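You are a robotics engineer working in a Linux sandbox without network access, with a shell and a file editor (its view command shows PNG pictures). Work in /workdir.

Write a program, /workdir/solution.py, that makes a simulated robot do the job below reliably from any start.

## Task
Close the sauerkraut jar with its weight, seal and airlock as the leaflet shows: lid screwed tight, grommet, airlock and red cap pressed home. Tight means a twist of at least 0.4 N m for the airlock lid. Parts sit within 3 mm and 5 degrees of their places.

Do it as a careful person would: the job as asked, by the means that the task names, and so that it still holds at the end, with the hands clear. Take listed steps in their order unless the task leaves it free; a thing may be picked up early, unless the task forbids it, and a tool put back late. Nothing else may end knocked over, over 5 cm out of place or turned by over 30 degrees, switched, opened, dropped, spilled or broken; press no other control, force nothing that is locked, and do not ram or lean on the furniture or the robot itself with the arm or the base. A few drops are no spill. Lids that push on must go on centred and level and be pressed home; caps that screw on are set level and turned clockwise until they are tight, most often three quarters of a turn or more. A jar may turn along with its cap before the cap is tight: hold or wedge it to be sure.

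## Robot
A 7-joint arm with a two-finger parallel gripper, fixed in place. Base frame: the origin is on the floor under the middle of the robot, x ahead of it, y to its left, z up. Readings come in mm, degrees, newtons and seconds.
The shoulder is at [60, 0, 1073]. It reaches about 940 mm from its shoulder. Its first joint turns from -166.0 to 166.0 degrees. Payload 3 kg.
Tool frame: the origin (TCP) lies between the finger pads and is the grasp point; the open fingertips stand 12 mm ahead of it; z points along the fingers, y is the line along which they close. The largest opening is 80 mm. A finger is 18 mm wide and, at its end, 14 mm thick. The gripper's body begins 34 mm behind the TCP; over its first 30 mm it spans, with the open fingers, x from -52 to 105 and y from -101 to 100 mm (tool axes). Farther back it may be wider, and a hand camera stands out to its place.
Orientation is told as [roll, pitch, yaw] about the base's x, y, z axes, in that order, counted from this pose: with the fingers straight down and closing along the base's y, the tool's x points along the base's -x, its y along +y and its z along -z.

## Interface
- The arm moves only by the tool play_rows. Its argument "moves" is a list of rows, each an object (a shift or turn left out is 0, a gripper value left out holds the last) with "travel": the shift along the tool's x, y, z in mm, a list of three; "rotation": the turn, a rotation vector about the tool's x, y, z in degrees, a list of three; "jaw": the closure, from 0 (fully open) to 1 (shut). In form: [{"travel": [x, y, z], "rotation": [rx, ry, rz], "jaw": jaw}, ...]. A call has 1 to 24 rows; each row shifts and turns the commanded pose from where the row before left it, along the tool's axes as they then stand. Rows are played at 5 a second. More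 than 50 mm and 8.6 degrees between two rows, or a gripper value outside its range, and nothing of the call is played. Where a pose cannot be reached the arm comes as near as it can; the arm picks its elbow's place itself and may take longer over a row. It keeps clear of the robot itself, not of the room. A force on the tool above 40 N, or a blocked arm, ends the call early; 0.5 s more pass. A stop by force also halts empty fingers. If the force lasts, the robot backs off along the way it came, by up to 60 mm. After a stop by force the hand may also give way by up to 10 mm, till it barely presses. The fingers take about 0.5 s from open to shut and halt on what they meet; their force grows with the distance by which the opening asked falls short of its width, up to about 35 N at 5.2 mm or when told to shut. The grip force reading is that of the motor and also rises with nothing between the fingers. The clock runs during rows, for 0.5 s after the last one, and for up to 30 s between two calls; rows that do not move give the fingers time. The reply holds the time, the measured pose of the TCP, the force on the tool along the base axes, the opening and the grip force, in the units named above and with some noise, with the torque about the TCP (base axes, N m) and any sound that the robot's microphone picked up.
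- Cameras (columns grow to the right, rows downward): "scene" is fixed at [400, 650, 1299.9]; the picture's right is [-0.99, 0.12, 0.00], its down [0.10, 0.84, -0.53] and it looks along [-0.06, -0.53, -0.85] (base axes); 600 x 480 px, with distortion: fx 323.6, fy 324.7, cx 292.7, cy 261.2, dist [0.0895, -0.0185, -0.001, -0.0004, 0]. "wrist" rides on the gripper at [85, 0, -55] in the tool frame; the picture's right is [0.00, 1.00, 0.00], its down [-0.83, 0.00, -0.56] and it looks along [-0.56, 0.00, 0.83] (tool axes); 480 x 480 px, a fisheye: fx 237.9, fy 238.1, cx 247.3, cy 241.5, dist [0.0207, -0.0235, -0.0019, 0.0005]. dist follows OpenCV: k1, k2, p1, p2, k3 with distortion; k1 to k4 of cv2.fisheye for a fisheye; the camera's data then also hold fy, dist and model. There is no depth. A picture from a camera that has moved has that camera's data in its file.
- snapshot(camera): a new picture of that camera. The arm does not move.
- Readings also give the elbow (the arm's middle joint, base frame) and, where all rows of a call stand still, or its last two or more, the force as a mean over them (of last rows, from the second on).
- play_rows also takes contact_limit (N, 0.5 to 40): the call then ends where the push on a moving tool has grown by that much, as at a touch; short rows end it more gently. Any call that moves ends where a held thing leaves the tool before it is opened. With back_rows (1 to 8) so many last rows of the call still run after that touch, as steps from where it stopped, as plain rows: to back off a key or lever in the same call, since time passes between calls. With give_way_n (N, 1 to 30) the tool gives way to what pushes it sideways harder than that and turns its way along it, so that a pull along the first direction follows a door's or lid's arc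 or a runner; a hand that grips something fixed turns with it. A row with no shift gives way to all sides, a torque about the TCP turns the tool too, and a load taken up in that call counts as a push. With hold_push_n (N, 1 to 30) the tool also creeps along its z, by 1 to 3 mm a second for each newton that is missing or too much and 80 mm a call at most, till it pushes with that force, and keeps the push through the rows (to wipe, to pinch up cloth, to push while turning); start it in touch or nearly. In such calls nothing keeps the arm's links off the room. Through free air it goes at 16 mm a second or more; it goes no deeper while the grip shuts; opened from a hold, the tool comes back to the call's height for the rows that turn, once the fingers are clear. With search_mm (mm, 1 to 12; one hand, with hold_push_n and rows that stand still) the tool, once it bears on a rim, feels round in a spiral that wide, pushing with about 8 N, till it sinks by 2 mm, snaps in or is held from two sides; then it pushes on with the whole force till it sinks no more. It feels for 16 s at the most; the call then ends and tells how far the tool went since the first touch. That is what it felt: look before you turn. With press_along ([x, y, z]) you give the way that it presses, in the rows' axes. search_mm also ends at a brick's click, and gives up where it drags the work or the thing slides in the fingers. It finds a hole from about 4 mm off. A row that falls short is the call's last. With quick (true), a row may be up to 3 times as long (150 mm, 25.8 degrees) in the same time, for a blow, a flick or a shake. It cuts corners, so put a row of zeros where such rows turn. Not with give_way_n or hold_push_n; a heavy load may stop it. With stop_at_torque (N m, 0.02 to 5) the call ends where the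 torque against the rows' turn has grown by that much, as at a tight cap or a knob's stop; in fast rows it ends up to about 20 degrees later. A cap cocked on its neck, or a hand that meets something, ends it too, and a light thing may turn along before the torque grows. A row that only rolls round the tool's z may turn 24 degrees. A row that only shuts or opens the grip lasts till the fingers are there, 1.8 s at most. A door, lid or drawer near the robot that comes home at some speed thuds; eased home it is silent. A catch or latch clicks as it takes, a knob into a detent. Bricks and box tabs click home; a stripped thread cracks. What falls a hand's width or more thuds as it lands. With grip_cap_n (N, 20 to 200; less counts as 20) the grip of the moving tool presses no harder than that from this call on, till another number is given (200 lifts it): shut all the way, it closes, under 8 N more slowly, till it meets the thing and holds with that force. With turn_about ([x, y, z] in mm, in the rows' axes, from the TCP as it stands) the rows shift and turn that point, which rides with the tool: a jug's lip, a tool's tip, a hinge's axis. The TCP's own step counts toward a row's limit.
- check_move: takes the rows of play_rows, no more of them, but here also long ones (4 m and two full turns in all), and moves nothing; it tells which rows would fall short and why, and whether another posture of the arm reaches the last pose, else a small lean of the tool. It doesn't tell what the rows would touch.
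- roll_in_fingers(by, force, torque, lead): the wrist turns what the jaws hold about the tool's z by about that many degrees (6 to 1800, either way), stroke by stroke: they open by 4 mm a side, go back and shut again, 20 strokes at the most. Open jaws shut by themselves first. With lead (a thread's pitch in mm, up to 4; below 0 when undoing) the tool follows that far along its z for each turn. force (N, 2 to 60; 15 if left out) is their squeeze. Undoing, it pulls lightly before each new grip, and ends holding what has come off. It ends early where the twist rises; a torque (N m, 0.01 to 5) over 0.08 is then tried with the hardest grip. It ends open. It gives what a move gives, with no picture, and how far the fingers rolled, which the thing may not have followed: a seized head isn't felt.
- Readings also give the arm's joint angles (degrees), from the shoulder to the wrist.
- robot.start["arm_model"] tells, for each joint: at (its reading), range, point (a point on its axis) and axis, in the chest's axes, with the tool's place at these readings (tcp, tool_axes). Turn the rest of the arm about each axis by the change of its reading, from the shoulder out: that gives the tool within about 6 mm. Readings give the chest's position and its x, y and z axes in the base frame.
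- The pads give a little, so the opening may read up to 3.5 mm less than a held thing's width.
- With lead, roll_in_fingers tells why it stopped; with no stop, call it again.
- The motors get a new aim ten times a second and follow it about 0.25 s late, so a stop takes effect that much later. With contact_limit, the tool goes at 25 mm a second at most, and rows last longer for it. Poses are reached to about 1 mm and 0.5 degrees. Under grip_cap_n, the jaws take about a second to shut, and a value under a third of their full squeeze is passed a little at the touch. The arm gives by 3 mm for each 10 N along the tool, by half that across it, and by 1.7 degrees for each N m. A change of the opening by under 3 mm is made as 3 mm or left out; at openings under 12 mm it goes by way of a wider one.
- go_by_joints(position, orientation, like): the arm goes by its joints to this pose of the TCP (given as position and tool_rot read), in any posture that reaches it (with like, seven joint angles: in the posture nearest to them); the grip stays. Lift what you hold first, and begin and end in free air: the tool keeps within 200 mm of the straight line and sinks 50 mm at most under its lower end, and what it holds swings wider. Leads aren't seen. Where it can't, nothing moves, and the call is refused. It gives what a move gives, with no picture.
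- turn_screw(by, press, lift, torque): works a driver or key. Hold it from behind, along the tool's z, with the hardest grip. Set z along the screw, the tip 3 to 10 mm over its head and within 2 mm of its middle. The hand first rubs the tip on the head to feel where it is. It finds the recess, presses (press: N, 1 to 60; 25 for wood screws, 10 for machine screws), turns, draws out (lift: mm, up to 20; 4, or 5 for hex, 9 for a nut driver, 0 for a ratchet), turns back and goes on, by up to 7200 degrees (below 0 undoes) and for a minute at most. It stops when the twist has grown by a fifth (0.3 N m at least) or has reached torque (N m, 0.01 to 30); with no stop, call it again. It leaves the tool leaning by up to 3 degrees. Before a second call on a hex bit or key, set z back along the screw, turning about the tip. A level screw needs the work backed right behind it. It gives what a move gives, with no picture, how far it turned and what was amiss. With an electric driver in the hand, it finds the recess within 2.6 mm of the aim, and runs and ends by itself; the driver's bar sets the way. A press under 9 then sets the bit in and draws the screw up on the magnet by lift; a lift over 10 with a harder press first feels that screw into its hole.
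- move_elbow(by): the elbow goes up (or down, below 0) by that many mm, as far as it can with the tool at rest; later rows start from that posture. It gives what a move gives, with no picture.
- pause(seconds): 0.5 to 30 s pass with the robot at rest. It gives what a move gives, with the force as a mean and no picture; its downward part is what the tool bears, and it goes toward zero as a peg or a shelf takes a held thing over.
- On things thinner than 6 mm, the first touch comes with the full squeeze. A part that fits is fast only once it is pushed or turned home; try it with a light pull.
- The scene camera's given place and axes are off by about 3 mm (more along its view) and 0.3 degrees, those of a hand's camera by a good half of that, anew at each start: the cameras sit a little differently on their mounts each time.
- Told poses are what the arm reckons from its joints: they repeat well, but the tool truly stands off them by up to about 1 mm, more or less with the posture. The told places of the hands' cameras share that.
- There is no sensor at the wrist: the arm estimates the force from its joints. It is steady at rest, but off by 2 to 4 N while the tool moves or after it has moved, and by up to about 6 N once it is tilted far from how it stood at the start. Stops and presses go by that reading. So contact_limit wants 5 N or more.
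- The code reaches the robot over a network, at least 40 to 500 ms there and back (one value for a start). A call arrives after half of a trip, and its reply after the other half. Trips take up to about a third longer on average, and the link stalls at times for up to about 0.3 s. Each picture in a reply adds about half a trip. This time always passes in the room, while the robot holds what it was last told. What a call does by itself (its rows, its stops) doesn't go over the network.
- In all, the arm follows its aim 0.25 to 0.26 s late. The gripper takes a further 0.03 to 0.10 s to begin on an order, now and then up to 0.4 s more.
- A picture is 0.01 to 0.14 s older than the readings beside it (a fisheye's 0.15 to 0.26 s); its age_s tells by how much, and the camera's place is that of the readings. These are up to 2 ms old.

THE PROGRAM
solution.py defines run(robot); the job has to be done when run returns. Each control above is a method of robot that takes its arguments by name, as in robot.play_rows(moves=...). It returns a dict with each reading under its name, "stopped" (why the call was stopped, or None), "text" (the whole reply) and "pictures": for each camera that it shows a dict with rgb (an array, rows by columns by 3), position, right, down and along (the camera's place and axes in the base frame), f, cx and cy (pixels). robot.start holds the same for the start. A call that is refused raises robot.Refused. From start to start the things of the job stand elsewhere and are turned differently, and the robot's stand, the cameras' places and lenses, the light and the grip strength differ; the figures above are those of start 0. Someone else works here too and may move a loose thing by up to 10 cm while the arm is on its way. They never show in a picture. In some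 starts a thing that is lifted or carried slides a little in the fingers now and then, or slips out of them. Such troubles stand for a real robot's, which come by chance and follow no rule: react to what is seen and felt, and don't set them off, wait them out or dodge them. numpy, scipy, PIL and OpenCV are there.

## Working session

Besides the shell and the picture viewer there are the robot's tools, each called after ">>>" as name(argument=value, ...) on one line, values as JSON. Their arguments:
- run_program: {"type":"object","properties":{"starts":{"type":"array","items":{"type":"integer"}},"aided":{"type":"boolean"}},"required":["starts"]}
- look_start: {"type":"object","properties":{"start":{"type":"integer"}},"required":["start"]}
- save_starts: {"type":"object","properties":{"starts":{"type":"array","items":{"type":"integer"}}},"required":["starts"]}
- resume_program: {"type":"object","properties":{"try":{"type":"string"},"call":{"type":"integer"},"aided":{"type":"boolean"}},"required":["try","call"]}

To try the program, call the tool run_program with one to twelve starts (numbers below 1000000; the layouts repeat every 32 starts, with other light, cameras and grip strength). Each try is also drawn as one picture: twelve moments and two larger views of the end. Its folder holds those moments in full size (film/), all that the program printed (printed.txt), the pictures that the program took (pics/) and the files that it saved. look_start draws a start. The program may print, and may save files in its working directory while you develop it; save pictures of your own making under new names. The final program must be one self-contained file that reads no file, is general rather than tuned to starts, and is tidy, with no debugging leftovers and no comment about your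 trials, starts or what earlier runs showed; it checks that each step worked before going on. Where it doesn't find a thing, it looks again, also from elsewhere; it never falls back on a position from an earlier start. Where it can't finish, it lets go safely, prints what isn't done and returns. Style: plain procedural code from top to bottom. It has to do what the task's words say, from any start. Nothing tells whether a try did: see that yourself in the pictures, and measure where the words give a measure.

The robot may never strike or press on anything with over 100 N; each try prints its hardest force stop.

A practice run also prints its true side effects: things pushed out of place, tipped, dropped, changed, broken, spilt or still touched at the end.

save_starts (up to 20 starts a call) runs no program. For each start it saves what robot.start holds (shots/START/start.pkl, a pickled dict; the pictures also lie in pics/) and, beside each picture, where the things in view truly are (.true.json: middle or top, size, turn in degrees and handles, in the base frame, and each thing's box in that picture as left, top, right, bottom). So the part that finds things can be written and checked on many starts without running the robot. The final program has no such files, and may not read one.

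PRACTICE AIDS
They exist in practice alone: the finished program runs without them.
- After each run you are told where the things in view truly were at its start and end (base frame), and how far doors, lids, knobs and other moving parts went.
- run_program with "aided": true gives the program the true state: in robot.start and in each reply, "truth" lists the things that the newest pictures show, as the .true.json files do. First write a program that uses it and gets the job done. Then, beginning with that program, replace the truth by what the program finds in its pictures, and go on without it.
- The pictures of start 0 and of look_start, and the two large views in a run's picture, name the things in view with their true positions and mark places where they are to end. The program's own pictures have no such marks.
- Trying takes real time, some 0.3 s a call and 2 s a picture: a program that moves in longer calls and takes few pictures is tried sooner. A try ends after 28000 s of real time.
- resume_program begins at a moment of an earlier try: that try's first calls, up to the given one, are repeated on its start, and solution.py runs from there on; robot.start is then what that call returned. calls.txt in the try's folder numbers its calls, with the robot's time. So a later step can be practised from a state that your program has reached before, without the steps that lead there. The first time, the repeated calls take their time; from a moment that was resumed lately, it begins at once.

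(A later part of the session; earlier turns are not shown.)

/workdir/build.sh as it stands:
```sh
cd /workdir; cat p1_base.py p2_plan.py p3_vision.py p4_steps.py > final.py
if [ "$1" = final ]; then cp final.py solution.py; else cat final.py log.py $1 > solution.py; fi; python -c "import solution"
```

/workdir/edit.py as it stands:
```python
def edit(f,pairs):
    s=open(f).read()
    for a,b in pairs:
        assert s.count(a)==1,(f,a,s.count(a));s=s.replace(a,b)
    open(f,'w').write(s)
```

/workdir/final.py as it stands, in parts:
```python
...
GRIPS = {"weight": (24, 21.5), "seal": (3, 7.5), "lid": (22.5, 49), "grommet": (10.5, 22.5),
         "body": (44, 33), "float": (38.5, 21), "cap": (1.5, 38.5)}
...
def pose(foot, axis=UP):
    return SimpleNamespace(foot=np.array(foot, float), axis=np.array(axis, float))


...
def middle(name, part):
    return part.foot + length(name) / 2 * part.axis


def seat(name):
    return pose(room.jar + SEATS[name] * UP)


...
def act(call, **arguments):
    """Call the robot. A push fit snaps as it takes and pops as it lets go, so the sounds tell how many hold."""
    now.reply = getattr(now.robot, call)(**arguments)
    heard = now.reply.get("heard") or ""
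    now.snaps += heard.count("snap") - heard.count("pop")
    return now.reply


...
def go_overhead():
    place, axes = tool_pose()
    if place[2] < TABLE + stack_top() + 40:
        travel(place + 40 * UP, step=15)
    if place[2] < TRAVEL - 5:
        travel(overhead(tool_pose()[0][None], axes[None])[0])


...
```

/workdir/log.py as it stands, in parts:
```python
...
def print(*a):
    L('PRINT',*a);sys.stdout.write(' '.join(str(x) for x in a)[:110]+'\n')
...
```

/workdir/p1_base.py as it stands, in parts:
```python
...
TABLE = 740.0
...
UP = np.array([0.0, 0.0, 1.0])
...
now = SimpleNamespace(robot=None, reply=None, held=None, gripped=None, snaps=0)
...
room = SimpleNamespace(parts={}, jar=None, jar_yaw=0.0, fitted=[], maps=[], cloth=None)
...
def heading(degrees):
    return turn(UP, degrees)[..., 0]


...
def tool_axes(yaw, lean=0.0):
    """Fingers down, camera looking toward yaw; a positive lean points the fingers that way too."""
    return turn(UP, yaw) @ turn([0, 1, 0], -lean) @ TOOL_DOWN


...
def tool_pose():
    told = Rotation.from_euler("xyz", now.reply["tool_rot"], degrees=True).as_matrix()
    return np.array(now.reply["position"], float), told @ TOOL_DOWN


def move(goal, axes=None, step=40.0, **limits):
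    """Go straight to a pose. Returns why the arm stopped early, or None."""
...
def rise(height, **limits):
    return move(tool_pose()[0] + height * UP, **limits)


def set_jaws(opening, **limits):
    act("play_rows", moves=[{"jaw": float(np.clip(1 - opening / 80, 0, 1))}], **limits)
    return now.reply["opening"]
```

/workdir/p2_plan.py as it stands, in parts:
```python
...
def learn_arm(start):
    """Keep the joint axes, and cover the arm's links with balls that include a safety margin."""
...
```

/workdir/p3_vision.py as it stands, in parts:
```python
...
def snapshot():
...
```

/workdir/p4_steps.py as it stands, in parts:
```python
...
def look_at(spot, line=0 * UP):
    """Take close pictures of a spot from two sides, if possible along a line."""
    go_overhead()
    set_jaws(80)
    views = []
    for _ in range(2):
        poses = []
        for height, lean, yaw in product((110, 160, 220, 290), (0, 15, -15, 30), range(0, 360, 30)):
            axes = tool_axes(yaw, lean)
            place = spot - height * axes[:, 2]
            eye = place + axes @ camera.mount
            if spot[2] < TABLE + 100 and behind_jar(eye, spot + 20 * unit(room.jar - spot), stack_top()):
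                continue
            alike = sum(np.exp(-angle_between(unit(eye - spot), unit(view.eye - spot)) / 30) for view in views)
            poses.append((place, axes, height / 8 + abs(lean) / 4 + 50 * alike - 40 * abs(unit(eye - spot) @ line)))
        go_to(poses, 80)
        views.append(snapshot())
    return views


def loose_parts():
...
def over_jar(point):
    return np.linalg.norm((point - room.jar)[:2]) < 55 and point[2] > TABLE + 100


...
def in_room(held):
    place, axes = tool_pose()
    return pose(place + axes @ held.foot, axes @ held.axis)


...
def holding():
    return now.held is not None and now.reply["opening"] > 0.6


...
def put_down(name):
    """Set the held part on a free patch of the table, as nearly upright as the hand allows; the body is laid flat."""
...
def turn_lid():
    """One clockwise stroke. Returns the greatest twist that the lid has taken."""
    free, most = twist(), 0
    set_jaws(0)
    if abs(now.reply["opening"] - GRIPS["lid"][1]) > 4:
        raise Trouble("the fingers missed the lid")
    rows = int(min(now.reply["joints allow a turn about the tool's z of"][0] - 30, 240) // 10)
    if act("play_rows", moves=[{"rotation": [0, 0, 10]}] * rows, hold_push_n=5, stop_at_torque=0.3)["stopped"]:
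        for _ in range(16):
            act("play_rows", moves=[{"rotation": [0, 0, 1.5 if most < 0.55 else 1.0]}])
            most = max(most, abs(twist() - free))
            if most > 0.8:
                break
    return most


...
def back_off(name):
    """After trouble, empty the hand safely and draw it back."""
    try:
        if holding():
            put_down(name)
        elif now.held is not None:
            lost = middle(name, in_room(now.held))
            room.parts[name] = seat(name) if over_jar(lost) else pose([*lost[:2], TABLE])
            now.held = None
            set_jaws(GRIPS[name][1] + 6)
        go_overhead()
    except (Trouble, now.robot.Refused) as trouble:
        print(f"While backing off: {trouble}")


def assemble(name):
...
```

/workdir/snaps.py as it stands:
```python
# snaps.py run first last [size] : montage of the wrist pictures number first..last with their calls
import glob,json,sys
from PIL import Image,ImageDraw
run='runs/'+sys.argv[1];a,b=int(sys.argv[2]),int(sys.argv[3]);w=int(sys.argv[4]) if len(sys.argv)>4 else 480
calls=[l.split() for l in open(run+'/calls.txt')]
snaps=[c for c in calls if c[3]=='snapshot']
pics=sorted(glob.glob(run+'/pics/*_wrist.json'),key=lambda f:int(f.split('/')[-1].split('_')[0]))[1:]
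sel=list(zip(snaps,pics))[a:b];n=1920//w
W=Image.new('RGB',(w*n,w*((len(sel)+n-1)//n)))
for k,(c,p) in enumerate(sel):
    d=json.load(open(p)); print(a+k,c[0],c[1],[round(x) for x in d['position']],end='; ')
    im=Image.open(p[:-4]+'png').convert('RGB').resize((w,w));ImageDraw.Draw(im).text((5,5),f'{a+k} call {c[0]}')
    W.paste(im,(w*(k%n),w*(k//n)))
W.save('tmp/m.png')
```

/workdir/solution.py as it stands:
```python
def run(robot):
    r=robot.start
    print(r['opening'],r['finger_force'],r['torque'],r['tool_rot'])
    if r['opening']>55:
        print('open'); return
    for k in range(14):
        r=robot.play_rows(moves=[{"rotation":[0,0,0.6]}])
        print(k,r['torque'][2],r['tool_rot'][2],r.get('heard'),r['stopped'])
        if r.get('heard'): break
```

View /workdir/tmp/m.png

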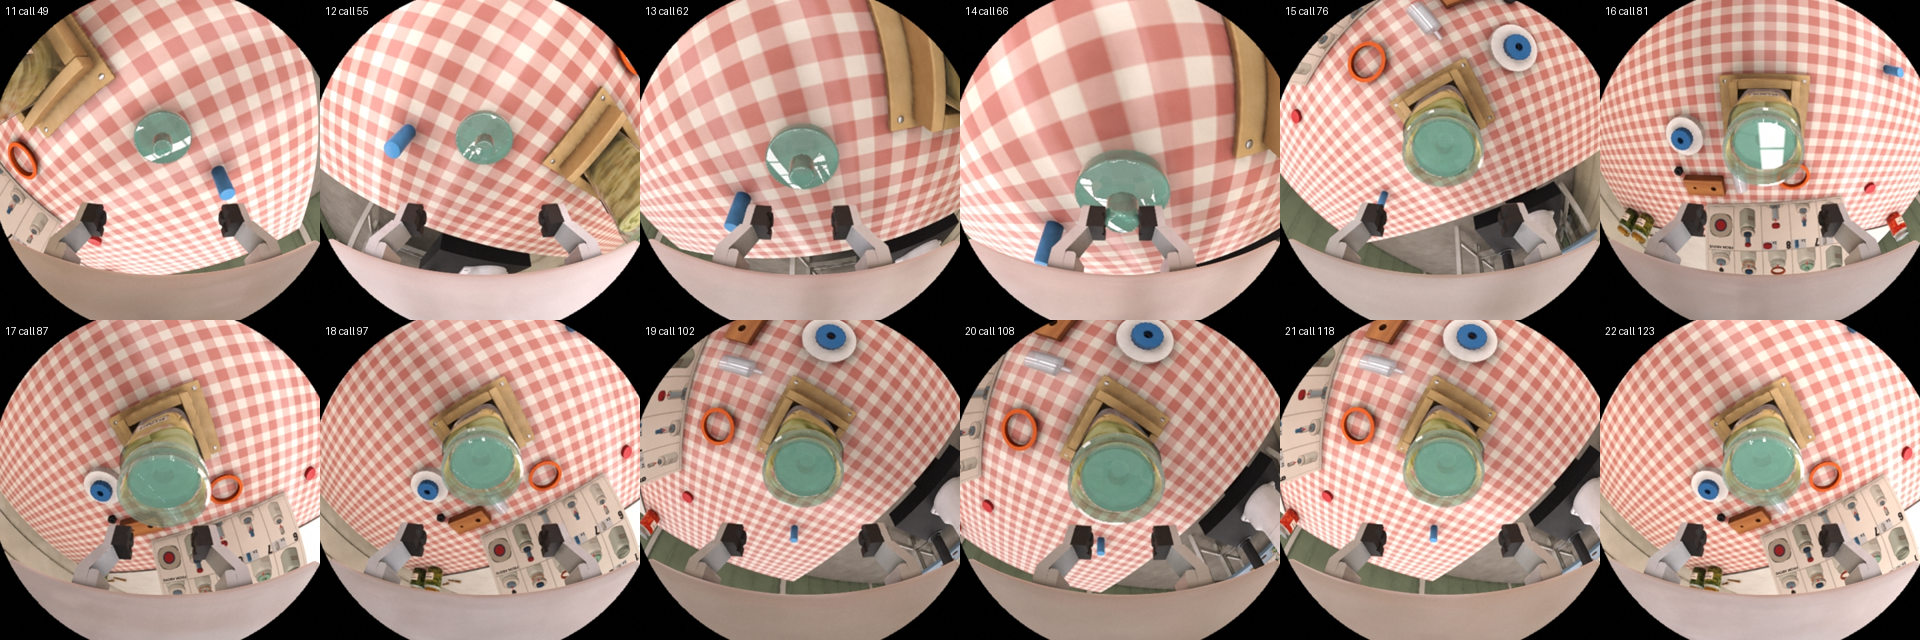

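```bash
cd /workdir; cat > ex9.py <<'EOF'


np.set_printoptions(precision=1,suppress=True,linewidth=200)
def T(n='weight'):
    for cam in('wrist','scene'):
        r=now.robot.snapshot(camera=cam)
        for t in r.get('truth',[]):
            if t['name'].endswith('kraut jar'): room.jar=np.array([*t['centre'][:2],TABLE])
        for t in r.get('truth',[]):
            if t['name'].endswith(n): return np.array(t['centre']),t['tilt']
    return None,None
def st(tag):
    r=now.reply; c,t=T(); p,a=tool_pose()
    print(tag,'tip',p+12*a[:,2]-room.jar,'F',np.array(r['ft_force']),(r['stopped'] or '')[11:35],None if c is None else c-room.jar,t)
def tip_to(r,h,axes,**k): return move(room.jar+r*heading(0)+h*UP-12*axes[:,2],axes,**k)
def run(robot):
    now.robot,now.reply=robot,robot.start; learn_arm(robot.start); T(); st('start')
    axes=tool_axes(0,20); set_jaws(0)
    tip_to(20,230,axes); tip_to(23,172,axes,step=10)
    for h in range(164,134,-4):
        s=tip_to(23,h,axes,step=2,contact_limit=12); st(h)
        if s: break
    rise(60,step=10); st('up')
'''
'''
EOF
cat p1_base.py p2_plan.py p3_vision.py ex9.py > solution.py
```

```text
(no output)
```

>>> resume_program(try="063_start38046", call=81, aided=true)

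```text
start 38046: the program ran to its end; ended at 193 s after 19 calls; force stops 0; side effects: none; picture: runs/082_start38046/film.png
truly, at the start (base frame, mm): glass pickling weight middle [518.0, 275.0, 758.0], turned -101.0 degrees; jar seal middle [762.0, 173.0, 746.0], turned 40.0 degrees; airlock float middle [475.0, 368.0, 765.0], turned 21.0 degrees; airlock lid middle [646.0, -77.0, 758.0], turned -107.0 degrees; rubber grommet middle [746.0, -125.0, 749.0], turned -140.0 degrees; airlock body middle [755.0, 39.0, 757.0], turned -176.0 degrees; airlock cap middle [818.0, 433.0, 746.0], turned -175.0 degrees; sauerkraut jar middle [595.0, 100.0, 832.0], turned -90.0 degrees
truly, at the end (base frame, mm): glass pickling weight middle [584.0, 100.0, 887.0], turned 146.0 degrees; jar seal middle [762.0, 173.0, 746.0], turned 40.0 degrees; airlock float middle [475.0, 368.0, 765.0], turned 21.0 degrees; airlock lid middle [646.0, -77.0, 758.0], turned -107.0 degrees; rubber grommet middle [746.0, -125.0, 749.0], turned -140.0 degrees; airlock body middle [755.0, 39.0, 757.0], turned -176.0 degrees; airlock cap middle [818.0, 433.0, 746.0], turned -175.0 degrees; sauerkraut jar middle [595.0, 100.0, 832.0], turned -91.0 degrees; drying block middle [795.0, -60.0, 752.0], turned -90.0 degrees; airlock leaflet middle [960.0, 138.0, 873.0], turned -85.0 degrees
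start tip [  0.6   0.  243.5] F [-0.5 -0.6 -1.1]  [ -3.   1. 145.] 171
164 tip [ 23.8  -0.  163.9] F [0.8 0.2 0.2]  [ -3.   1. 145.] 171
160 tip [ 24.   -0.  163.7] F [ 2.  -0.1  4.8]  [ -3.   1. 145.] 170
156 tip [ 22.2  -0.6 152.7] F [1.3 0.6 0.1]  [-11.   0. 147.] 140
152 tip [ 22.3   0.5 152.6] F [2.5 0.6 1.5]  [-11.   0. 147.] 140
148 tip [ 25.4   0.4 150.4] F [6.  1.2 6.3]  [-11.   0. 147.] 140
144 tip [ 25.3  -0.2 150.1] F [2.4 0.2 3.7] row 4: the force on the  [-11.   0. 147.] 140
up tip [ 23.3   0.1 209.2] F [ 0.5 -0.9 -1.1]  [-11.   0. 147.] 140
```

```bash
cd /workdir; python - <<'EOF'
s=open('ex9.py').read()
s=s[:s.index('def run')]+'''def run(robot):
    now.robot,now.reply=robot,robot.start; learn_arm(robot.start); T(); st('start')
    axes=tool_axes(0,0)
    tip_to(-50,209,axes); tip_to(-50,178.5,axes,step=5,contact_limit=6)
    for x in range(-38,24,6):
        s=tip_to(x,178.5,axes,step=2,contact_limit=12); st(x)
        if s: break
    rise(40,step=10); st('up')
'''
open('ex9.py','w').write(s)
EOF
cat p1_base.py p2_plan.py p3_vision.py ex9.py > solution.py; tail -1 runs/082_start38046/calls.txt
```

```text
100 193.0 s snapshot
```

>>> resume_program(try="082_start38046", call=100, aided=true)

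```text
start 38046: the program ran to its end; ended at 214 s after 16 calls; force stops 0; side effects: none; picture: runs/083_start38046/film.png
truly, at the start (base frame, mm): glass pickling weight middle [518.0, 275.0, 758.0], turned -101.0 degrees; jar seal middle [762.0, 173.0, 746.0], turned 40.0 degrees; airlock float middle [475.0, 368.0, 765.0], turned 21.0 degrees; airlock lid middle [646.0, -77.0, 758.0], turned -107.0 degrees; rubber grommet middle [746.0, -125.0, 749.0], turned -140.0 degrees; airlock body middle [755.0, 39.0, 757.0], turned -176.0 degrees; airlock cap middle [818.0, 433.0, 746.0], turned -175.0 degrees; sauerkraut jar middle [595.0, 100.0, 832.0], turned -90.0 degrees
truly, at the end (base frame, mm): glass pickling weight middle [595.0, 100.0, 887.0], turned 147.0 degrees; jar seal middle [762.0, 173.0, 746.0], turned 40.0 degrees; airlock float middle [475.0, 368.0, 765.0], turned 21.0 degrees; airlock lid middle [646.0, -77.0, 758.0], turned -107.0 degrees; rubber grommet middle [746.0, -125.0, 749.0], turned -140.0 degrees; airlock body middle [755.0, 39.0, 757.0], turned -176.0 degrees; airlock cap middle [818.0, 433.0, 746.0], turned -175.0 degrees; sauerkraut jar middle [595.0, 100.0, 832.0], turned -92.0 degrees; drying block middle [795.0, -60.0, 752.0], turned -90.0 degrees; airlock leaflet middle [960.0, 138.0, 873.0], turned -85.0 degrees
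start tip [ 23.2   0.5 209.1] F [ 0.4 -0.8 -0.9]  [-11.   0. 147.] 140
-38 tip [-38.1  -0.1 178.6] F [-0.3 -0.3 -1.5]  [-10.   0. 147.] 140
-32 tip [-32.   -0.  178.7] F [-0.5 -0.8 -1.1]  [ -4.   0. 147.] 140
-26 tip [-27.    0.3 178.9] F [-3.3 -0.4  1.5]  [  0.   0. 147.] 140
-20 tip [-23.3  -0.2 180.5] F [-5.3 -0.9  5. ]  [  3.   0. 149.] 136
-14 tip [-23.2  -0.1 181.8] F [-3.7 -0.9  2.8] row 3: the force on the  [  3.   0. 149.] 136
up tip [-18.4  -0.4 218.2] F [-0.4  1.2 -1.1]  [  0.   0. 147.] 140
```

```bash
cd /workdir; python - <<'EOF'
s=open('ex9.py').read()
s=s[:s.index('def run')]+'''def run(robot):
    now.robot,now.reply=robot,robot.start; learn_arm(robot.start); T(); st('start')
    axes=tool_axes(0,0)
    tip_to(-45,209,axes); tip_to(-45,178.5,axes,step=5,contact_limit=6)
    tip_to(-26,178.5,axes,step=2,contact_limit=6); st('touch')
    for th in (40,50,60,70,80,90,100,110,120):
        c,s=np.cos(np.radians(th)),np.sin(np.radians(th))
        a=tool_pose()[1]
        move(tool_pose()[0]+7*np.array([s,0,c]),step=1,hold_push_n=4,press_along=(np.array([c,0,-s])@a).tolist()); st(th)
    rise(40,step=10); st('up')
'''
open('ex9.py','w').write(s)
EOF
cat p1_base.py p2_plan.py p3_vision.py ex9.py > solution.py
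```

```text
(no output)
```

>>> resume_program(try="082_start38046", call=100, aided=true)

```text
start 38046: the program ran to its end; ended at 233 s after 26 calls; force stops 1, the hardest at 40 N; side effects: none; picture: runs/084_start38046/film.png
truly, at the start (base frame, mm): glass pickling weight middle [518.0, 275.0, 758.0], turned -101.0 degrees; jar seal middle [762.0, 173.0, 746.0], turned 40.0 degrees; airlock float middle [475.0, 368.0, 765.0], turned 21.0 degrees; airlock lid middle [646.0, -77.0, 758.0], turned -107.0 degrees; rubber grommet middle [746.0, -125.0, 749.0], turned -140.0 degrees; airlock body middle [755.0, 39.0, 757.0], turned -176.0 degrees; airlock cap middle [818.0, 433.0, 746.0], turned -175.0 degrees; sauerkraut jar middle [595.0, 100.0, 832.0], turned -90.0 degrees
truly, at the end (base frame, mm): glass pickling weight middle [589.0, 99.0, 887.0], turned 148.0 degrees; jar seal middle [762.0, 173.0, 746.0], turned 40.0 degrees; airlock float middle [475.0, 368.0, 765.0], turned 21.0 degrees; airlock lid middle [646.0, -77.0, 758.0], turned -107.0 degrees; rubber grommet middle [746.0, -125.0, 749.0], turned -140.0 degrees; airlock body middle [755.0, 39.0, 757.0], turned -176.0 degrees; airlock cap middle [818.0, 433.0, 746.0], turned -175.0 degrees; sauerkraut jar middle [595.0, 100.0, 832.0], turned -92.0 degrees; drying block middle [795.0, -60.0, 752.0], turned -90.0 degrees; airlock leaflet middle [960.0, 138.0, 873.0], turned -85.0 degrees
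start tip [ 23.3   0.6 209.1] F [ 0.4 -0.8 -0.9]  [-11.   0. 147.] 140
touch tip [-27.5   0.4 178.7] F [-0.4 -0.5 -1.5] row 10: the force on the [  0.   0. 147.] 140
40 tip [-20.1   0.6 181.6] F [-0.6 -0.4 -1.4]  [  0.   0. 147.] 140
50 tip [-10.5   0.8 181.3] F [-0.6 -0.5  0. ]  [  0.   0. 147.] 140
60 tip [ -3.4   0.7 180.9] F [-0.3  0.6 -0.7] row 7: the force on the  [  0.   0. 147.] 140
70 tip [  6.2   0.7 173.6] F [-0.8  1.4 -0.3]  [  0.   0. 147.] 140
80 tip [ 15.2   0.3 165.1] F [ 0.7 -0.1  0. ]  [  0.   0. 147.] 140
90 tip [ 22.    0.3 159.6] F [ 0.7 -0.3 -0.6]  [  0.   0. 147.] 140
100 tip [ 26.9   0.1 156.5] F [-3.5 -1.6  5.8]  [  1.   0. 147.] 139
110 tip [ 31.1   0.1 156.3] F [-2.8 -1.2  6.8]  [  3.   0. 149.] 136
120 tip [ 31.1   0.1 156.3] F [-26.9  -3.5  20.4]  [  3.   0. 149.] 136
up tip [ 41.4   0.4 189.2] F [ 0.7  0.5 -1.4]  [ -6.  -1. 147.] 140
```

```bash
cd /workdir; python - <<'EOF'
from edit import edit
edit('p4_steps.py',[('''        for _ in range(16):
            act("play_rows", moves=[{"rotation": [0, 0, 1.5 if most < 0.55 else 1.0]}])
''','''        for _ in range(24):
            act("play_rows", moves=[{"rotation": [0, 0, 1.0 if most < 0.55 else 0.6]}])
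'''),
('''    try:
        if holding():
            put_down(name)
        elif now.held is not None:
            lost = middle(name, in_room(now.held))
            room.parts[name] = seat(name) if over_jar(lost) else pose([*lost[:2], TABLE])
            now.held = None
            set_jaws(GRIPS[name][1] + 6)
        go_overhead()
    except (Trouble, now.robot.Refused) as trouble:
        print(f"While backing off: {trouble}")
''','''    for _ in range(2):
        try:
            act("pause", seconds=1)
            if holding():
                put_down(name)
            elif now.held is not None:
                lost = middle(name, in_room(now.held))
                room.parts[name] = seat(name) if over_jar(lost) else pose([*lost[:2], TABLE])
                now.held = None
                set_jaws(GRIPS[name][1] + 6)
            go_overhead()
            return
        except (Trouble, now.robot.Refused) as trouble:
            print(f"While backing off: {trouble}")
''')])
EOF
sh build.sh final; cp solution.py tmp/final_085.py
```

```text
(no output)
```

>>> run_program(starts=[93046,94039,95032,96057,97050,98043,99036,100061,101054,102047,103014,104046])

```text
start 93046: the program ran to its end; ended at 874 s after 549 calls; force stops 0; side effects: none; picture: runs/085_start93046/film.png
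truly, at the start (base frame, mm): glass pickling weight middle [557.0, 347.0, 758.0], turned -41.0 degrees; jar seal middle [723.0, 251.0, 746.0], turned 177.0 degrees; airlock float middle [530.0, 267.0, 765.0], turned 92.0 degrees; airlock lid middle [729.0, 109.0, 758.0], turned 1.0 degrees; rubber grommet middle [750.0, 305.0, 749.0], turned 177.0 degrees; airlock body middle [903.0, 19.0, 757.0], turned 50.0 degrees; airlock cap middle [722.0, 415.0, 746.0], turned -130.0 degrees; sauerkraut jar middle [595.0, 150.0, 832.0], turned -90.0 degrees
truly, at the end (base frame, mm): glass pickling weight middle [596.0, 150.0, 884.0], turned -61.0 degrees; airlock lid middle [595.0, 150.0, 921.0], turned 171.0 degrees; rubber grommet middle [595.0, 150.0, 941.0], turned 160.0 degrees; airlock body middle [595.0, 150.0, 974.0], turned 69.0 degrees; airlock cap middle [595.0, 150.0, 1013.0], turned -160.0 degrees; sauerkraut jar middle [595.0, 150.0, 832.0], turned -95.0 degrees
weight: seen 1.5 mm from its place
seal: seen 0.1 mm from its place
lid: tight at 0.97 N m
lid: seen 0.3 mm from its place
grommet: seen 0.3 mm from its place
Trouble with the body: the body has moved
body: seen 1.4 mm from its place
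float: seen 1.0 mm from its place
cap: seen 0.4 mm from its place
The jar is closed

start 94039: the program ran to its end; ended at 784 s after 474 calls; force stops 0; side effects: none; picture: runs/085_start94039/film.png
truly, at the start (base frame, mm): glass pickling weight middle [589.0, 603.0, 758.0], turned 117.0 degrees; jar seal middle [293.0, 605.0, 746.0], turned 87.0 degrees; airlock float middle [390.0, 669.0, 765.0], turned 10.0 degrees; airlock lid middle [638.0, 272.0, 758.0], turned 57.0 degrees; rubber grommet middle [643.0, 548.0, 749.0], turned -152.0 degrees; airlock body middle [632.0, 451.0, 757.0], turned -60.0 degrees; airlock cap middle [232.0, 396.0, 746.0], turned 6.0 degrees
truly, at the end (base frame, mm): airlock lid middle [491.0, 421.0, 921.0], turned -125.0 degrees; airlock body middle [491.0, 421.0, 974.0], turned -62.0 degrees; airlock cap middle [491.0, 421.0, 1013.0], turned -7.0 degrees; sauerkraut jar middle [491.0, 421.0, 832.0], turned -49.0 degrees
weight: seen 1.2 mm from its place
seal: seen 0.4 mm from its place
lid: tight at 0.91 N m
lid: seen 0.8 mm from its place
grommet: seen 0.3 mm from its place
body: seen 0.4 mm from its place
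float: seen 1.2 mm from its place
cap: seen 0.6 mm from its place
The jar is closed

start 95032: the program ran to its end; ended at 718 s after 459 calls; force stops 0; side effects: none; picture: runs/085_start95032/film.png
truly, at the start (base frame, mm): glass pickling weight middle [738.0, 353.0, 758.0], turned 55.0 degrees; jar seal middle [524.0, 267.0, 746.0], turned 103.0 degrees; airlock float middle [656.0, 360.0, 765.0], turned 68.0 degrees; airlock lid middle [765.0, 103.0, 758.0], turned 178.0 degrees; rubber grommet middle [660.0, -57.0, 749.0], turned 81.0 degrees; airlock body middle [717.0, -9.0, 757.0], turned 122.0 degrees; airlock cap middle [774.0, 247.0, 746.0], turned -3.0 degrees; sauerkraut jar middle [595.0, 100.0, 832.0], turned -90.0 degrees
truly, at the end (base frame, mm): glass pickling weight middle [595.0, 101.0, 884.0], turned 38.0 degrees; airlock lid middle [595.0, 100.0, 921.0], turned -9.0 degrees; rubber grommet middle [595.0, 100.0, 940.0], turned 86.0 degrees; airlock body middle [595.0, 100.0, 974.0], turned 78.0 degrees; airlock cap middle [595.0, 100.0, 1013.0], turned 35.0 degrees; sauerkraut jar middle [595.0, 100.0, 832.0], turned -92.0 degrees
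weight: seen 2.7 mm from its place
seal: seen 0.4 mm from its place
lid: tight at 0.86 N m
lid: seen 0.4 mm from its place
grommet: seen 0.6 mm from its place
body: seen 1.1 mm from its place
float: seen 0.3 mm from its place
cap: seen 0.9 mm from its place
The jar is closed

start 96057: the program ran to its end; ended at 952 s after 545 calls; force stops 0; side effects: none; picture: runs/085_start96057/film.png
truly, at the start (base frame, mm): glass pickling weight middle [753.0, 128.0, 758.0], turned -148.0 degrees; jar seal middle [769.0, 302.0, 746.0], turned -37.0 degrees; airlock float middle [438.0, 403.0, 765.0], turned -112.0 degrees; airlock lid middle [648.0, -199.0, 758.0], turned 179.0 degrees; rubber grommet middle [602.0, -101.0, 749.0], turned 123.0 degrees; airlock body middle [692.0, -31.0, 757.0], turned 74.0 degrees; airlock cap middle [655.0, 339.0, 746.0], turned 56.0 degrees
truly, at the end (base frame, mm): glass pickling weight middle [595.0, 100.0, 884.0], turned -164.0 degrees; airlock lid middle [594.0, 101.0, 921.0], turned 20.0 degrees; rubber grommet middle [594.0, 101.0, 941.0], turned 134.0 degrees; airlock body middle [594.0, 101.0, 974.0], turned -154.0 degrees; airlock cap middle [594.0, 101.0, 1013.0], turned 41.0 degrees; sauerkraut jar middle [594.0, 101.0, 832.0], turned -92.0 degrees
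weight: seen 1.2 mm from its place
Trouble with the seal: the seal has moved
seal: seen 0.3 mm from its place
lid: tight at 0.91 N m
lid: seen 0.7 mm from its place
grommet: seen 1.2 mm from its place
body: seen 1.1 mm from its place
float: seen 0.4 mm from its place
cap: seen 0.8 mm from its place
The jar is closed

start 97050: the program ran to its end; ended at 841 s after 536 calls; force stops 0; side effects: none; picture: runs/085_start97050/film.png
truly, at the start (base frame, mm): glass pickling weight middle [440.0, 160.0, 758.0], turned 167.0 degrees; jar seal middle [754.0, 223.0, 746.0], turned 80.0 degrees; airlock float middle [658.0, 209.0, 765.0], turned 80.0 degrees; airlock lid middle [549.0, -132.0, 758.0], turned 157.0 degrees; rubber grommet middle [731.0, -46.0, 749.0], turned -78.0 degrees; airlock body middle [704.0, -207.0, 757.0], turned 63.0 degrees; airlock cap middle [627.0, 372.0, 746.0], turned 11.0 degrees; sauerkraut jar middle [595.0, 50.0, 832.0], turned -90.0 degrees
truly, at the end (base frame, mm): glass pickling weight middle [595.0, 51.0, 884.0], turned 147.0 degrees; airlock lid middle [595.0, 50.0, 921.0], turned -20.0 degrees; rubber grommet middle [595.0, 50.0, 940.0], turned -65.0 degrees; airlock body middle [595.0, 50.0, 974.0], turned 94.0 degrees; airlock cap middle [595.0, 50.0, 1013.0], turned 101.0 degrees; sauerkraut jar middle [595.0, 50.0, 832.0], turned -94.0 degrees
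weight: seen 1.2 mm from its place
seal: seen 0.0 mm from its place
lid: tight at 0.87 N m
lid: seen 1.1 mm from its place
grommet: seen 0.6 mm from its place
body: seen 0.5 mm from its place
float: seen 0.8 mm from its place
cap: seen 1.0 mm from its place
The jar is closed

start 98043: the program ran to its end; ended at 978 s after 504 calls; force stops 0; side effects: none; picture: runs/085_start98043/film.png
truly, at the start (base frame, mm): glass pickling weight middle [679.0, 290.0, 758.0], turned 38.0 degrees; jar seal middle [430.0, 354.0, 746.0], turned -173.0 degrees; airlock float middle [520.0, 218.0, 765.0], turned -102.0 degrees; airlock lid middle [520.0, -67.0, 758.0], turned 37.0 degrees; rubber grommet middle [777.0, 127.0, 749.0], turned 173.0 degrees; airlock body middle [636.0, -158.0, 757.0], turned 61.0 degrees; airlock cap middle [726.0, 61.0, 746.0], turned -139.0 degrees
truly, at the end (base frame, mm): glass pickling weight middle [596.0, 100.0, 884.0], turned 19.0 degrees; airlock lid middle [595.0, 100.0, 921.0], turned -133.0 degrees; rubber grommet middle [595.0, 100.0, 940.0], turned 167.0 degrees; airlock body middle [595.0, 100.0, 974.0], turned 105.0 degrees; airlock cap middle [595.0, 100.0, 1013.0], turned -143.0 degrees; sauerkraut jar middle [595.0, 100.0, 832.0], turned -94.0 degrees
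weight: seen 1.2 mm from its place
seal: seen 0.1 mm from its place
Trouble with the lid: stopped in row 6: the held thing left the tool; the commanded pose is now the measured one
lid: tight at 1.05 N m
lid: seen 0.6 mm from its place
grommet: seen 0.9 mm from its place
body: seen 0.7 mm from its place
float: seen 1.2 mm from its place
cap: seen 0.9 mm from its place
The jar is closed

start 99036: the program ran to its end; ended at 881 s after 503 calls; force stops 0; side effects: none; picture: runs/085_start99036/film.png
truly, at the start (base frame, mm): glass pickling weight middle [802.0, 235.0, 758.0], turned 98.0 degrees; jar seal middle [751.0, 80.0, 746.0], turned -132.0 degrees; airlock float middle [457.0, 376.0, 765.0], turned 81.0 degrees; airlock lid middle [554.0, -92.0, 758.0], turned -14.0 degrees; rubber grommet middle [721.0, 169.0, 749.0], turned -170.0 degrees; airlock body middle [659.0, -76.0, 757.0], turned -84.0 degrees; airlock cap middle [684.0, 351.0, 746.0], turned 68.0 degrees
truly, at the end (base frame, mm): glass pickling weight middle [595.0, 99.0, 884.0], turned 75.0 degrees; airlock lid middle [595.0, 100.0, 921.0], turned 170.0 degrees; airlock body middle [595.0, 100.0, 974.0], turned -98.0 degrees; airlock cap middle [595.0, 100.0, 1013.0], turned 63.0 degrees; sauerkraut jar middle [595.0, 100.0, 832.0], turned -94.0 degrees
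weight: seen 1.7 mm from its place
seal: seen 0.6 mm from its place
lid: tight at 1.33 N m
lid: seen 0.3 mm from its place
grommet: seen 0.7 mm from its place
body: seen 1.2 mm from its place
float: seen 1.3 mm from its place
cap: seen 0.2 mm from its place
The jar is closed

start 100061: the program ran to its end; ended at 920 s after 521 calls; force stops 0; side effects: none; picture: runs/085_start100061/film.png
truly, at the start (base frame, mm): glass pickling weight middle [411.0, 282.0, 758.0], turned 19.0 degrees; jar seal middle [649.0, 547.0, 746.0], turned 145.0 degrees; airlock float middle [474.0, 588.0, 765.0], turned 172.0 degrees; airlock lid middle [664.0, 296.0, 758.0], turned 61.0 degrees; rubber grommet middle [565.0, 620.0, 749.0], turned -129.0 degrees; airlock body middle [684.0, 426.0, 757.0], turned 139.0 degrees; airlock cap middle [357.0, 631.0, 746.0], turned -139.0 degrees
truly, at the end (base frame, mm): glass pickling weight middle [492.0, 421.0, 884.0], turned 30.0 degrees; airlock lid middle [491.0, 421.0, 921.0], turned -114.0 degrees; rubber grommet middle [491.0, 421.0, 940.0], turned -158.0 degrees; airlock body middle [491.0, 421.0, 974.0], turned -108.0 degrees; airlock cap middle [491.0, 421.0, 1013.0], turned -166.0 degrees; sauerkraut jar middle [491.0, 421.0, 832.0], turned -50.0 degrees
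weight: seen 1.1 mm from its place
seal: seen 0.1 mm from its place
lid: tight at 0.81 N m
lid: seen 0.9 mm from its place
grommet: seen 0.2 mm from its place
body: seen 0.5 mm from its place
float: seen 0.5 mm from its place
cap: seen 1.1 mm from its place
The jar is closed

start 101054: the program ran to its end; ended at 990 s after 617 calls; force stops 0; side effects: none; picture: runs/085_start101054/film.png
truly, at the start (base frame, mm): glass pickling weight middle [518.0, 275.0, 758.0], turned -101.0 degrees; jar seal middle [762.0, 172.0, 746.0], turned 40.0 degrees; airlock float middle [475.0, 368.0, 765.0], turned 21.0 degrees; airlock lid middle [646.0, -77.0, 758.0], turned -107.0 degrees; rubber grommet middle [746.0, -125.0, 749.0], turned -140.0 degrees; airlock body middle [755.0, 39.0, 757.0], turned -176.0 degrees; airlock cap middle [819.0, 433.0, 746.0], turned -175.0 degrees
truly, at the end (base frame, mm): glass pickling weight middle [595.0, 100.0, 884.0], turned -120.0 degrees; airlock lid middle [595.0, 100.0, 921.0], turned 85.0 degrees; rubber grommet middle [595.0, 100.0, 941.0], turned -105.0 degrees; airlock body middle [595.0, 100.0, 974.0], turned 148.0 degrees; airlock cap middle [595.0, 100.0, 1013.0], turned 111.0 degrees; sauerkraut jar middle [595.0, 100.0, 832.0], turned -95.0 degrees
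weight: seen 1.5 mm from its place
seal: seen 0.2 mm from its place
Trouble with the lid: stopped in row 7: the held thing left the tool; the commanded pose is now the measured one
lid: tight at 0.81 N m
lid: seen 0.3 mm from its place
grommet: seen 0.2 mm from its place
Trouble with the body: stopped in row 6: the held thing left the tool; the commanded pose is now the measured one
Trouble with the body: stopped in row 3: the held thing left the tool; the commanded pose is now the measured one
body: seen 0.8 mm from its place
float: seen 0.3 mm from its place
cap: seen 0.1 mm from its place
The jar is closed

start 102047: the program ran to its end; ended at 831 s after 524 calls; force stops 0; side effects: none; picture: runs/085_start102047/film.png
truly, at the start (base frame, mm): glass pickling weight middle [539.0, -297.0, 758.0], turned -145.0 degrees; jar seal middle [597.0, 0.0, 746.0], turned -55.0 degrees; airlock float middle [583.0, 89.0, 765.0], turned 120.0 degrees; airlock lid middle [700.0, -354.0, 758.0], turned 91.0 degrees; rubber grommet middle [873.0, -37.0, 749.0], turned 166.0 degrees; airlock body middle [798.0, -53.0, 757.0], turned 41.0 degrees; airlock cap middle [746.0, 175.0, 746.0], turned -156.0 degrees; sauerkraut jar middle [645.0, -150.0, 832.0], turned -90.0 degrees
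truly, at the end (base frame, mm): glass pickling weight middle [646.0, -152.0, 884.0], turned -135.0 degrees; airlock lid middle [645.0, -150.0, 921.0], turned -131.0 degrees; rubber grommet middle [645.0, -150.0, 940.0], turned 151.0 degrees; airlock body middle [645.0, -150.0, 974.0], turned -42.0 degrees; airlock cap middle [645.0, -150.0, 1013.0], turned 174.0 degrees; sauerkraut jar middle [645.0, -150.0, 832.0], turned -95.0 degrees
weight: seen 1.0 mm from its place
seal: seen 0.1 mm from its place
lid: tight at 0.97 N m
lid: seen 1.2 mm from its place
grommet: seen 0.4 mm from its place
body: seen 0.6 mm from its place
float: seen 0.4 mm from its place
cap: seen 0.4 mm from its place
The jar is closed

start 103014: the program ran to its end; ended at 794 s after 486 calls; force stops 0; side effects: none; picture: runs/085_start103014/film.png
truly, at the start (base frame, mm): glass pickling weight middle [740.0, 369.0, 758.0], turned 132.0 degrees; jar seal middle [786.0, 208.0, 746.0], turned 143.0 degrees; airlock float middle [648.0, 318.0, 765.0], turned 125.0 degrees; airlock lid middle [638.0, -138.0, 758.0], turned -121.0 degrees; rubber grommet middle [612.0, 26.0, 757.0], turned 90.0 degrees; airlock body middle [800.0, -203.0, 757.0], turned -74.0 degrees; airlock cap middle [560.0, 347.0, 746.0], turned -127.0 degrees; sauerkraut jar middle [595.0, 100.0, 832.0], turned -90.0 degrees
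truly, at the end (base frame, mm): glass pickling weight middle [595.0, 100.0, 884.0], turned 114.0 degrees; airlock lid middle [595.0, 100.0, 921.0], turned 77.0 degrees; airlock body middle [595.0, 100.0, 974.0], turned -40.0 degrees; airlock cap middle [595.0, 100.0, 1013.0], turned -159.0 degrees; sauerkraut jar middle [595.0, 100.0, 832.0], turned -92.0 degrees
weight: seen 0.9 mm from its place
seal: seen 0.3 mm from its place
lid: tight at 1.03 N m
lid: seen 0.5 mm from its place
grommet: seen 0.4 mm from its place
body: seen 1.0 mm from its place
float: seen 0.4 mm from its place
Trouble with the cap: stopped in row 3: the held thing left the tool; the commanded pose is now the measured one
cap: seen 0.6 mm from its place
The jar is closed

start 104046: the program ran to its end; ended at 1219 s after 669 calls; force stops 0; side effects: none; picture: runs/085_start104046/film.png
truly, at the start (base frame, mm): glass pickling weight middle [8.0, 681.0, 758.0], turned -169.0 degrees; jar seal middle [143.0, 551.0, 746.0], turned -59.0 degrees; airlock float middle [243.0, 770.0, 765.0], turned -74.0 degrees; airlock lid middle [362.0, 796.0, 758.0], turned 176.0 degrees; rubber grommet middle [237.0, 631.0, 749.0], turned -41.0 degrees; airlock body middle [500.0, 652.0, 757.0], turned -166.0 degrees; airlock cap middle [171.0, 797.0, 746.0], turned -91.0 degrees
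truly, at the end (base frame, mm): airlock lid middle [350.0, 645.0, 921.0], turned 64.0 degrees; airlock body middle [350.0, 645.0, 974.0], turned 148.0 degrees; airlock cap middle [350.0, 645.0, 1013.0], turned -121.0 degrees; sauerkraut jar middle [350.0, 645.0, 832.0], turned -5.0 degrees
weight: seen 1.0 mm from its place
seal: seen 0.6 mm from its place
Trouble with the lid: the fingers met something on their way to the lid
Trouble with the lid: the fingers met something on their way to the lid
lid: tight at 0.84 N m
lid: seen 0.8 mm from its place
Trouble with the grommet: the grommet has moved
Trouble with the grommet: the grommet has moved
Trouble with the grommet: the grommet has moved
grommet: seen 0.4 mm from its place
body: seen 1.1 mm from its place
float: seen 0.5 mm from its place
cap: seen 0.1 mm from its place
The jar is closed
```

```bash
cd /workdir; python snaps.py 085_start104046 23 53 320
```

```text
23 138 233.1 [307, 570, 1079]; 24 144 241.1 [242, 728, 945]; 25 150 251.3 [431, 675, 947]; 26 166 307.4 [352, 826, 989]; 27 172 319.2 [271, 684, 947]; 28 179 341.4 [366, 849, 906]; 29 189 356.9 [351, 826, 990]; 30 195 368.8 [271, 684, 945]; 31 203 389.4 [362, 856, 897]; 32 213 404.7 [352, 826, 990]; 33 219 417.3 [270, 683, 948]; 34 236 469.9 [246, 869, 942]; 35 242 481.8 [226, 710, 898]; 36 249 495.8 [201, 736, 842]; 37 253 501.4 [201, 738, 797]; 38 260 512.4 [436, 596, 1005]; 39 272 528.4 [434, 646, 1089]; 40 277 538.2 [265, 644, 1088]; 41 312 602.0 [435, 645, 1088]; 42 317 611.0 [276, 602, 1088]; 43 323 619.1 [129, 567, 888]; 44 329 630.4 [311, 589, 966]; 45 336 645.2 [143, 605, 853]; 46 344 657.0 [128, 570, 889]; 47 350 667.9 [310, 588, 967]; 48 357 678.7 [209, 583, 918]; 49 363 690.4 [51, 626, 919]; 50 371 715.0 [242, 622, 820]; 51 379 727.2 [210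, 668, 918]; 52 385 739.2 [75, 518, 890]; 
```

View /workdir/tmp/m.png

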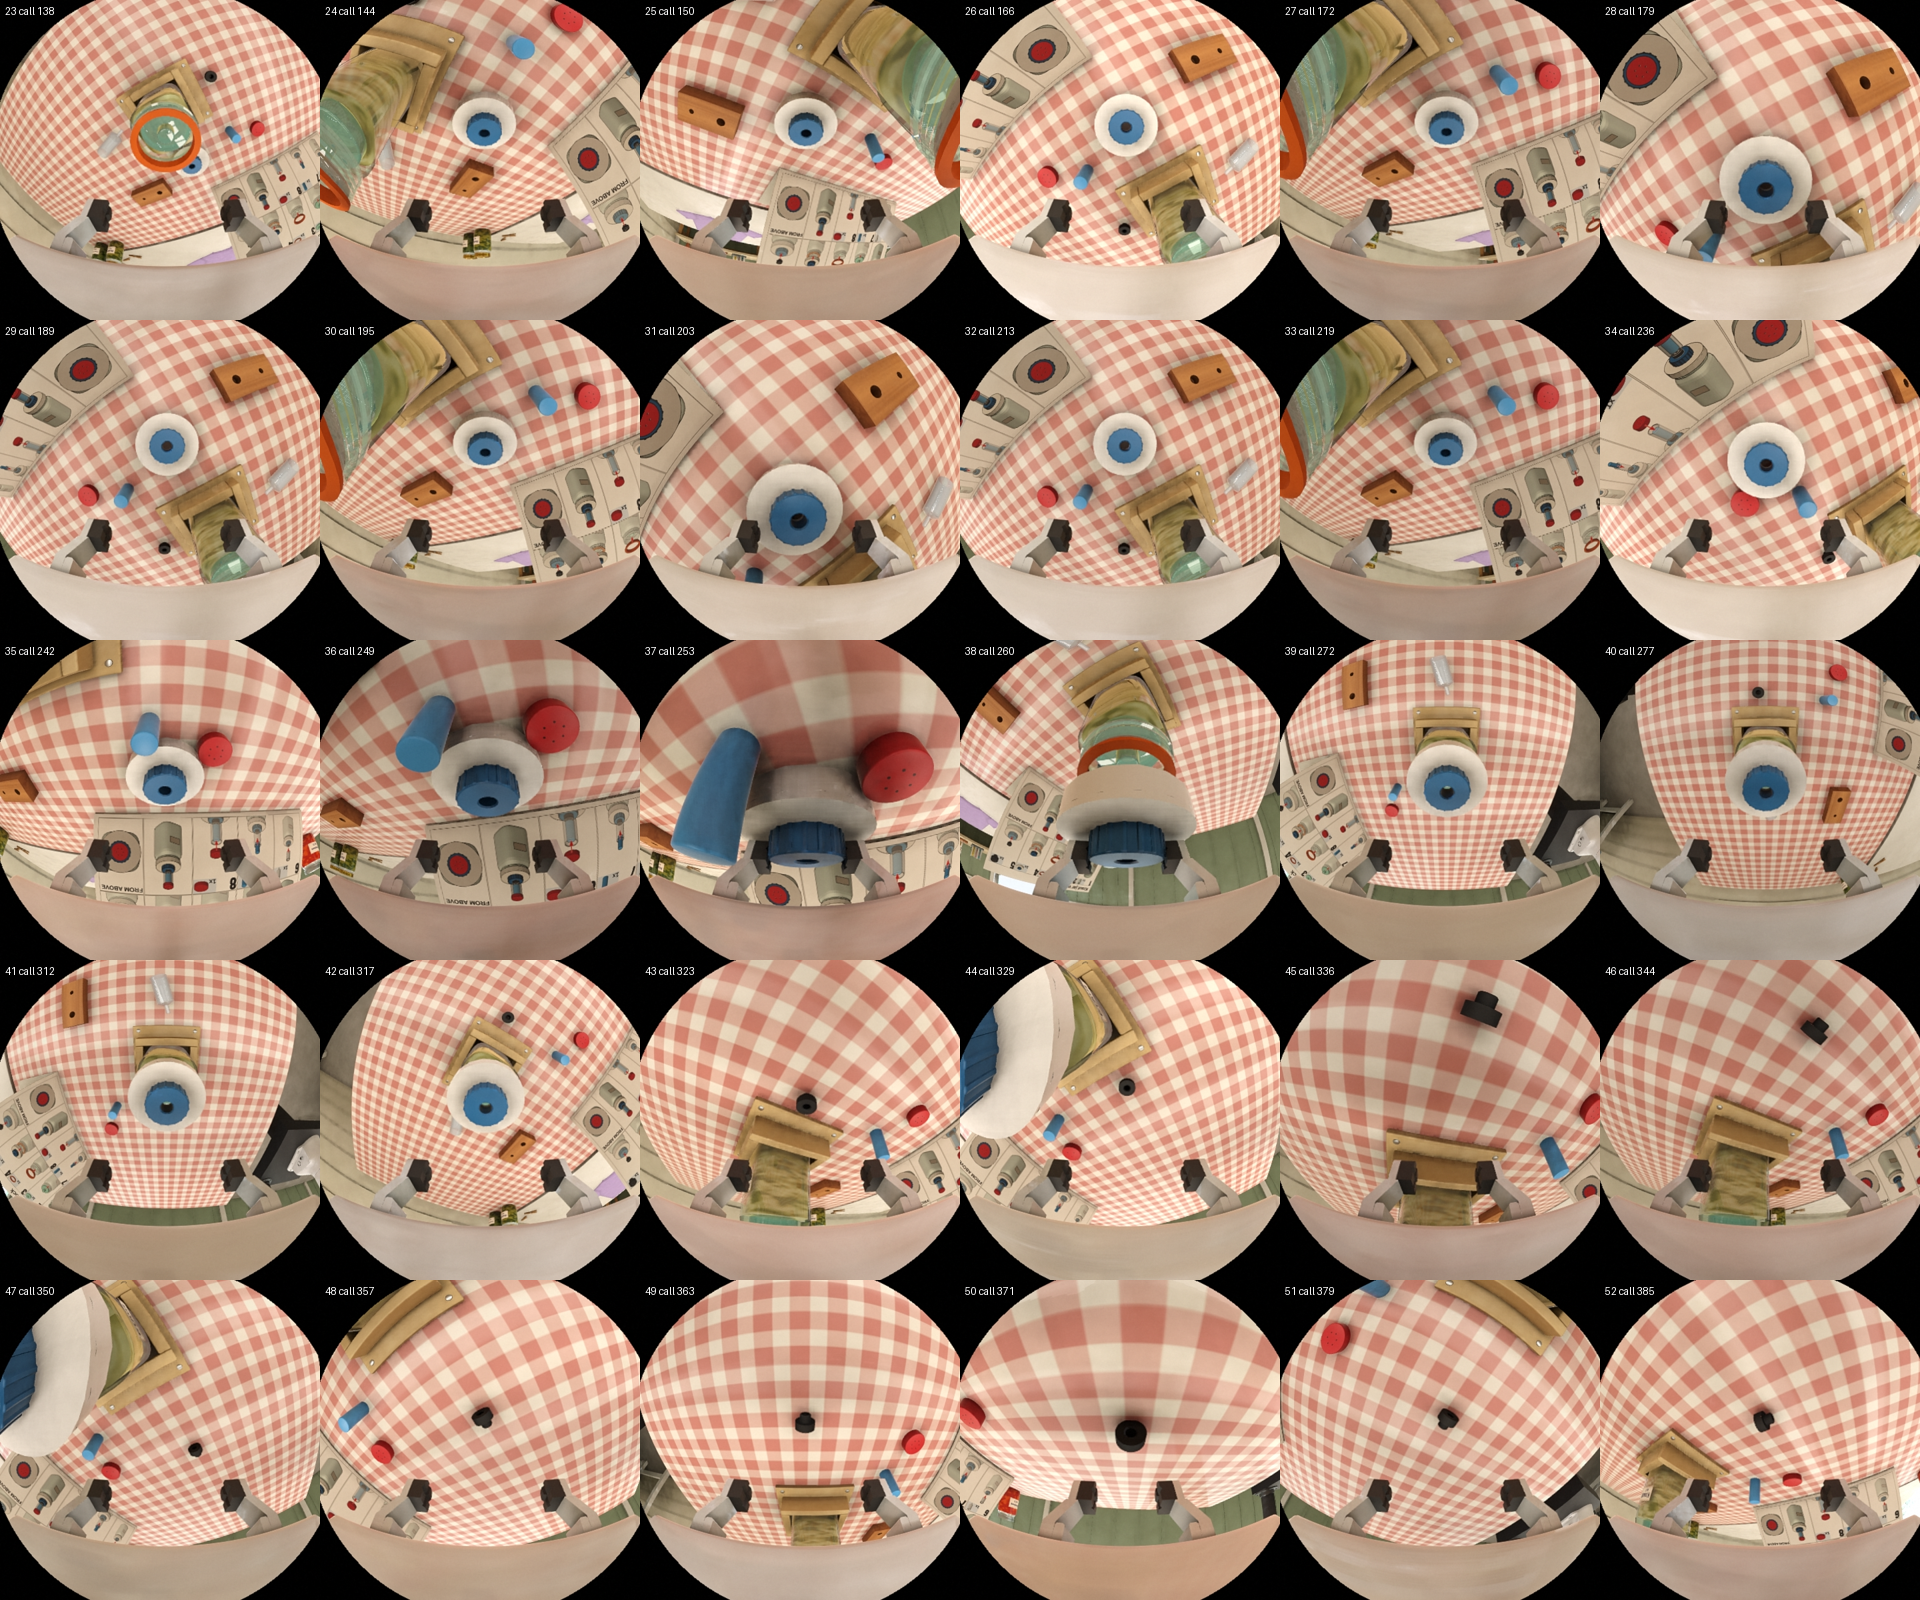

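```bash
cd /workdir; sed -n '177,184p' runs/085_start104046/calls.txt | tr '\n' ';'; python snaps.py 085_start104046 50 62 320; cat > solution.py <<'EOF'
def run(robot):
    r=robot.start
    print({k:v for k,v in r.items() if k in('stopped','position','tool_rot','opening','ft_force','torque','joint angles')})
    r=robot.snapshot(camera='wrist')
    for t in r.get('truth',[]):
        if 'lid' in t['name']: print(t['name'],t['centre'],t.get('tilt'))
EOF
```

```text
177 340.1 s play_rows;178 341.3 s pause;179 341.4 s snapshot;180 344.2 s play_rows;181 345.7 s play_rows;182 347.3 s pause;183 348.6 s play_rows;184 350.6 s play_rows;50 371 715.0 [242, 622, 820]; 51 379 727.2 [210, 668, 918]; 52 385 739.2 [75, 518, 890]; 53 393 762.5 [243, 622, 819]; 54 401 774.7 [210, 668, 918]; 55 407 786.4 [75, 517, 891]; 56 423 827.5 [32, 576, 918]; 57 429 839.4 [190, 619, 919]; 58 436 851.4 [206, 682, 839]; 59 440 856.4 [206, 684, 795]; 60 447 867.5 [371, 642, 1094]; 61 459 884.2 [424, 601, 1108]; 
```

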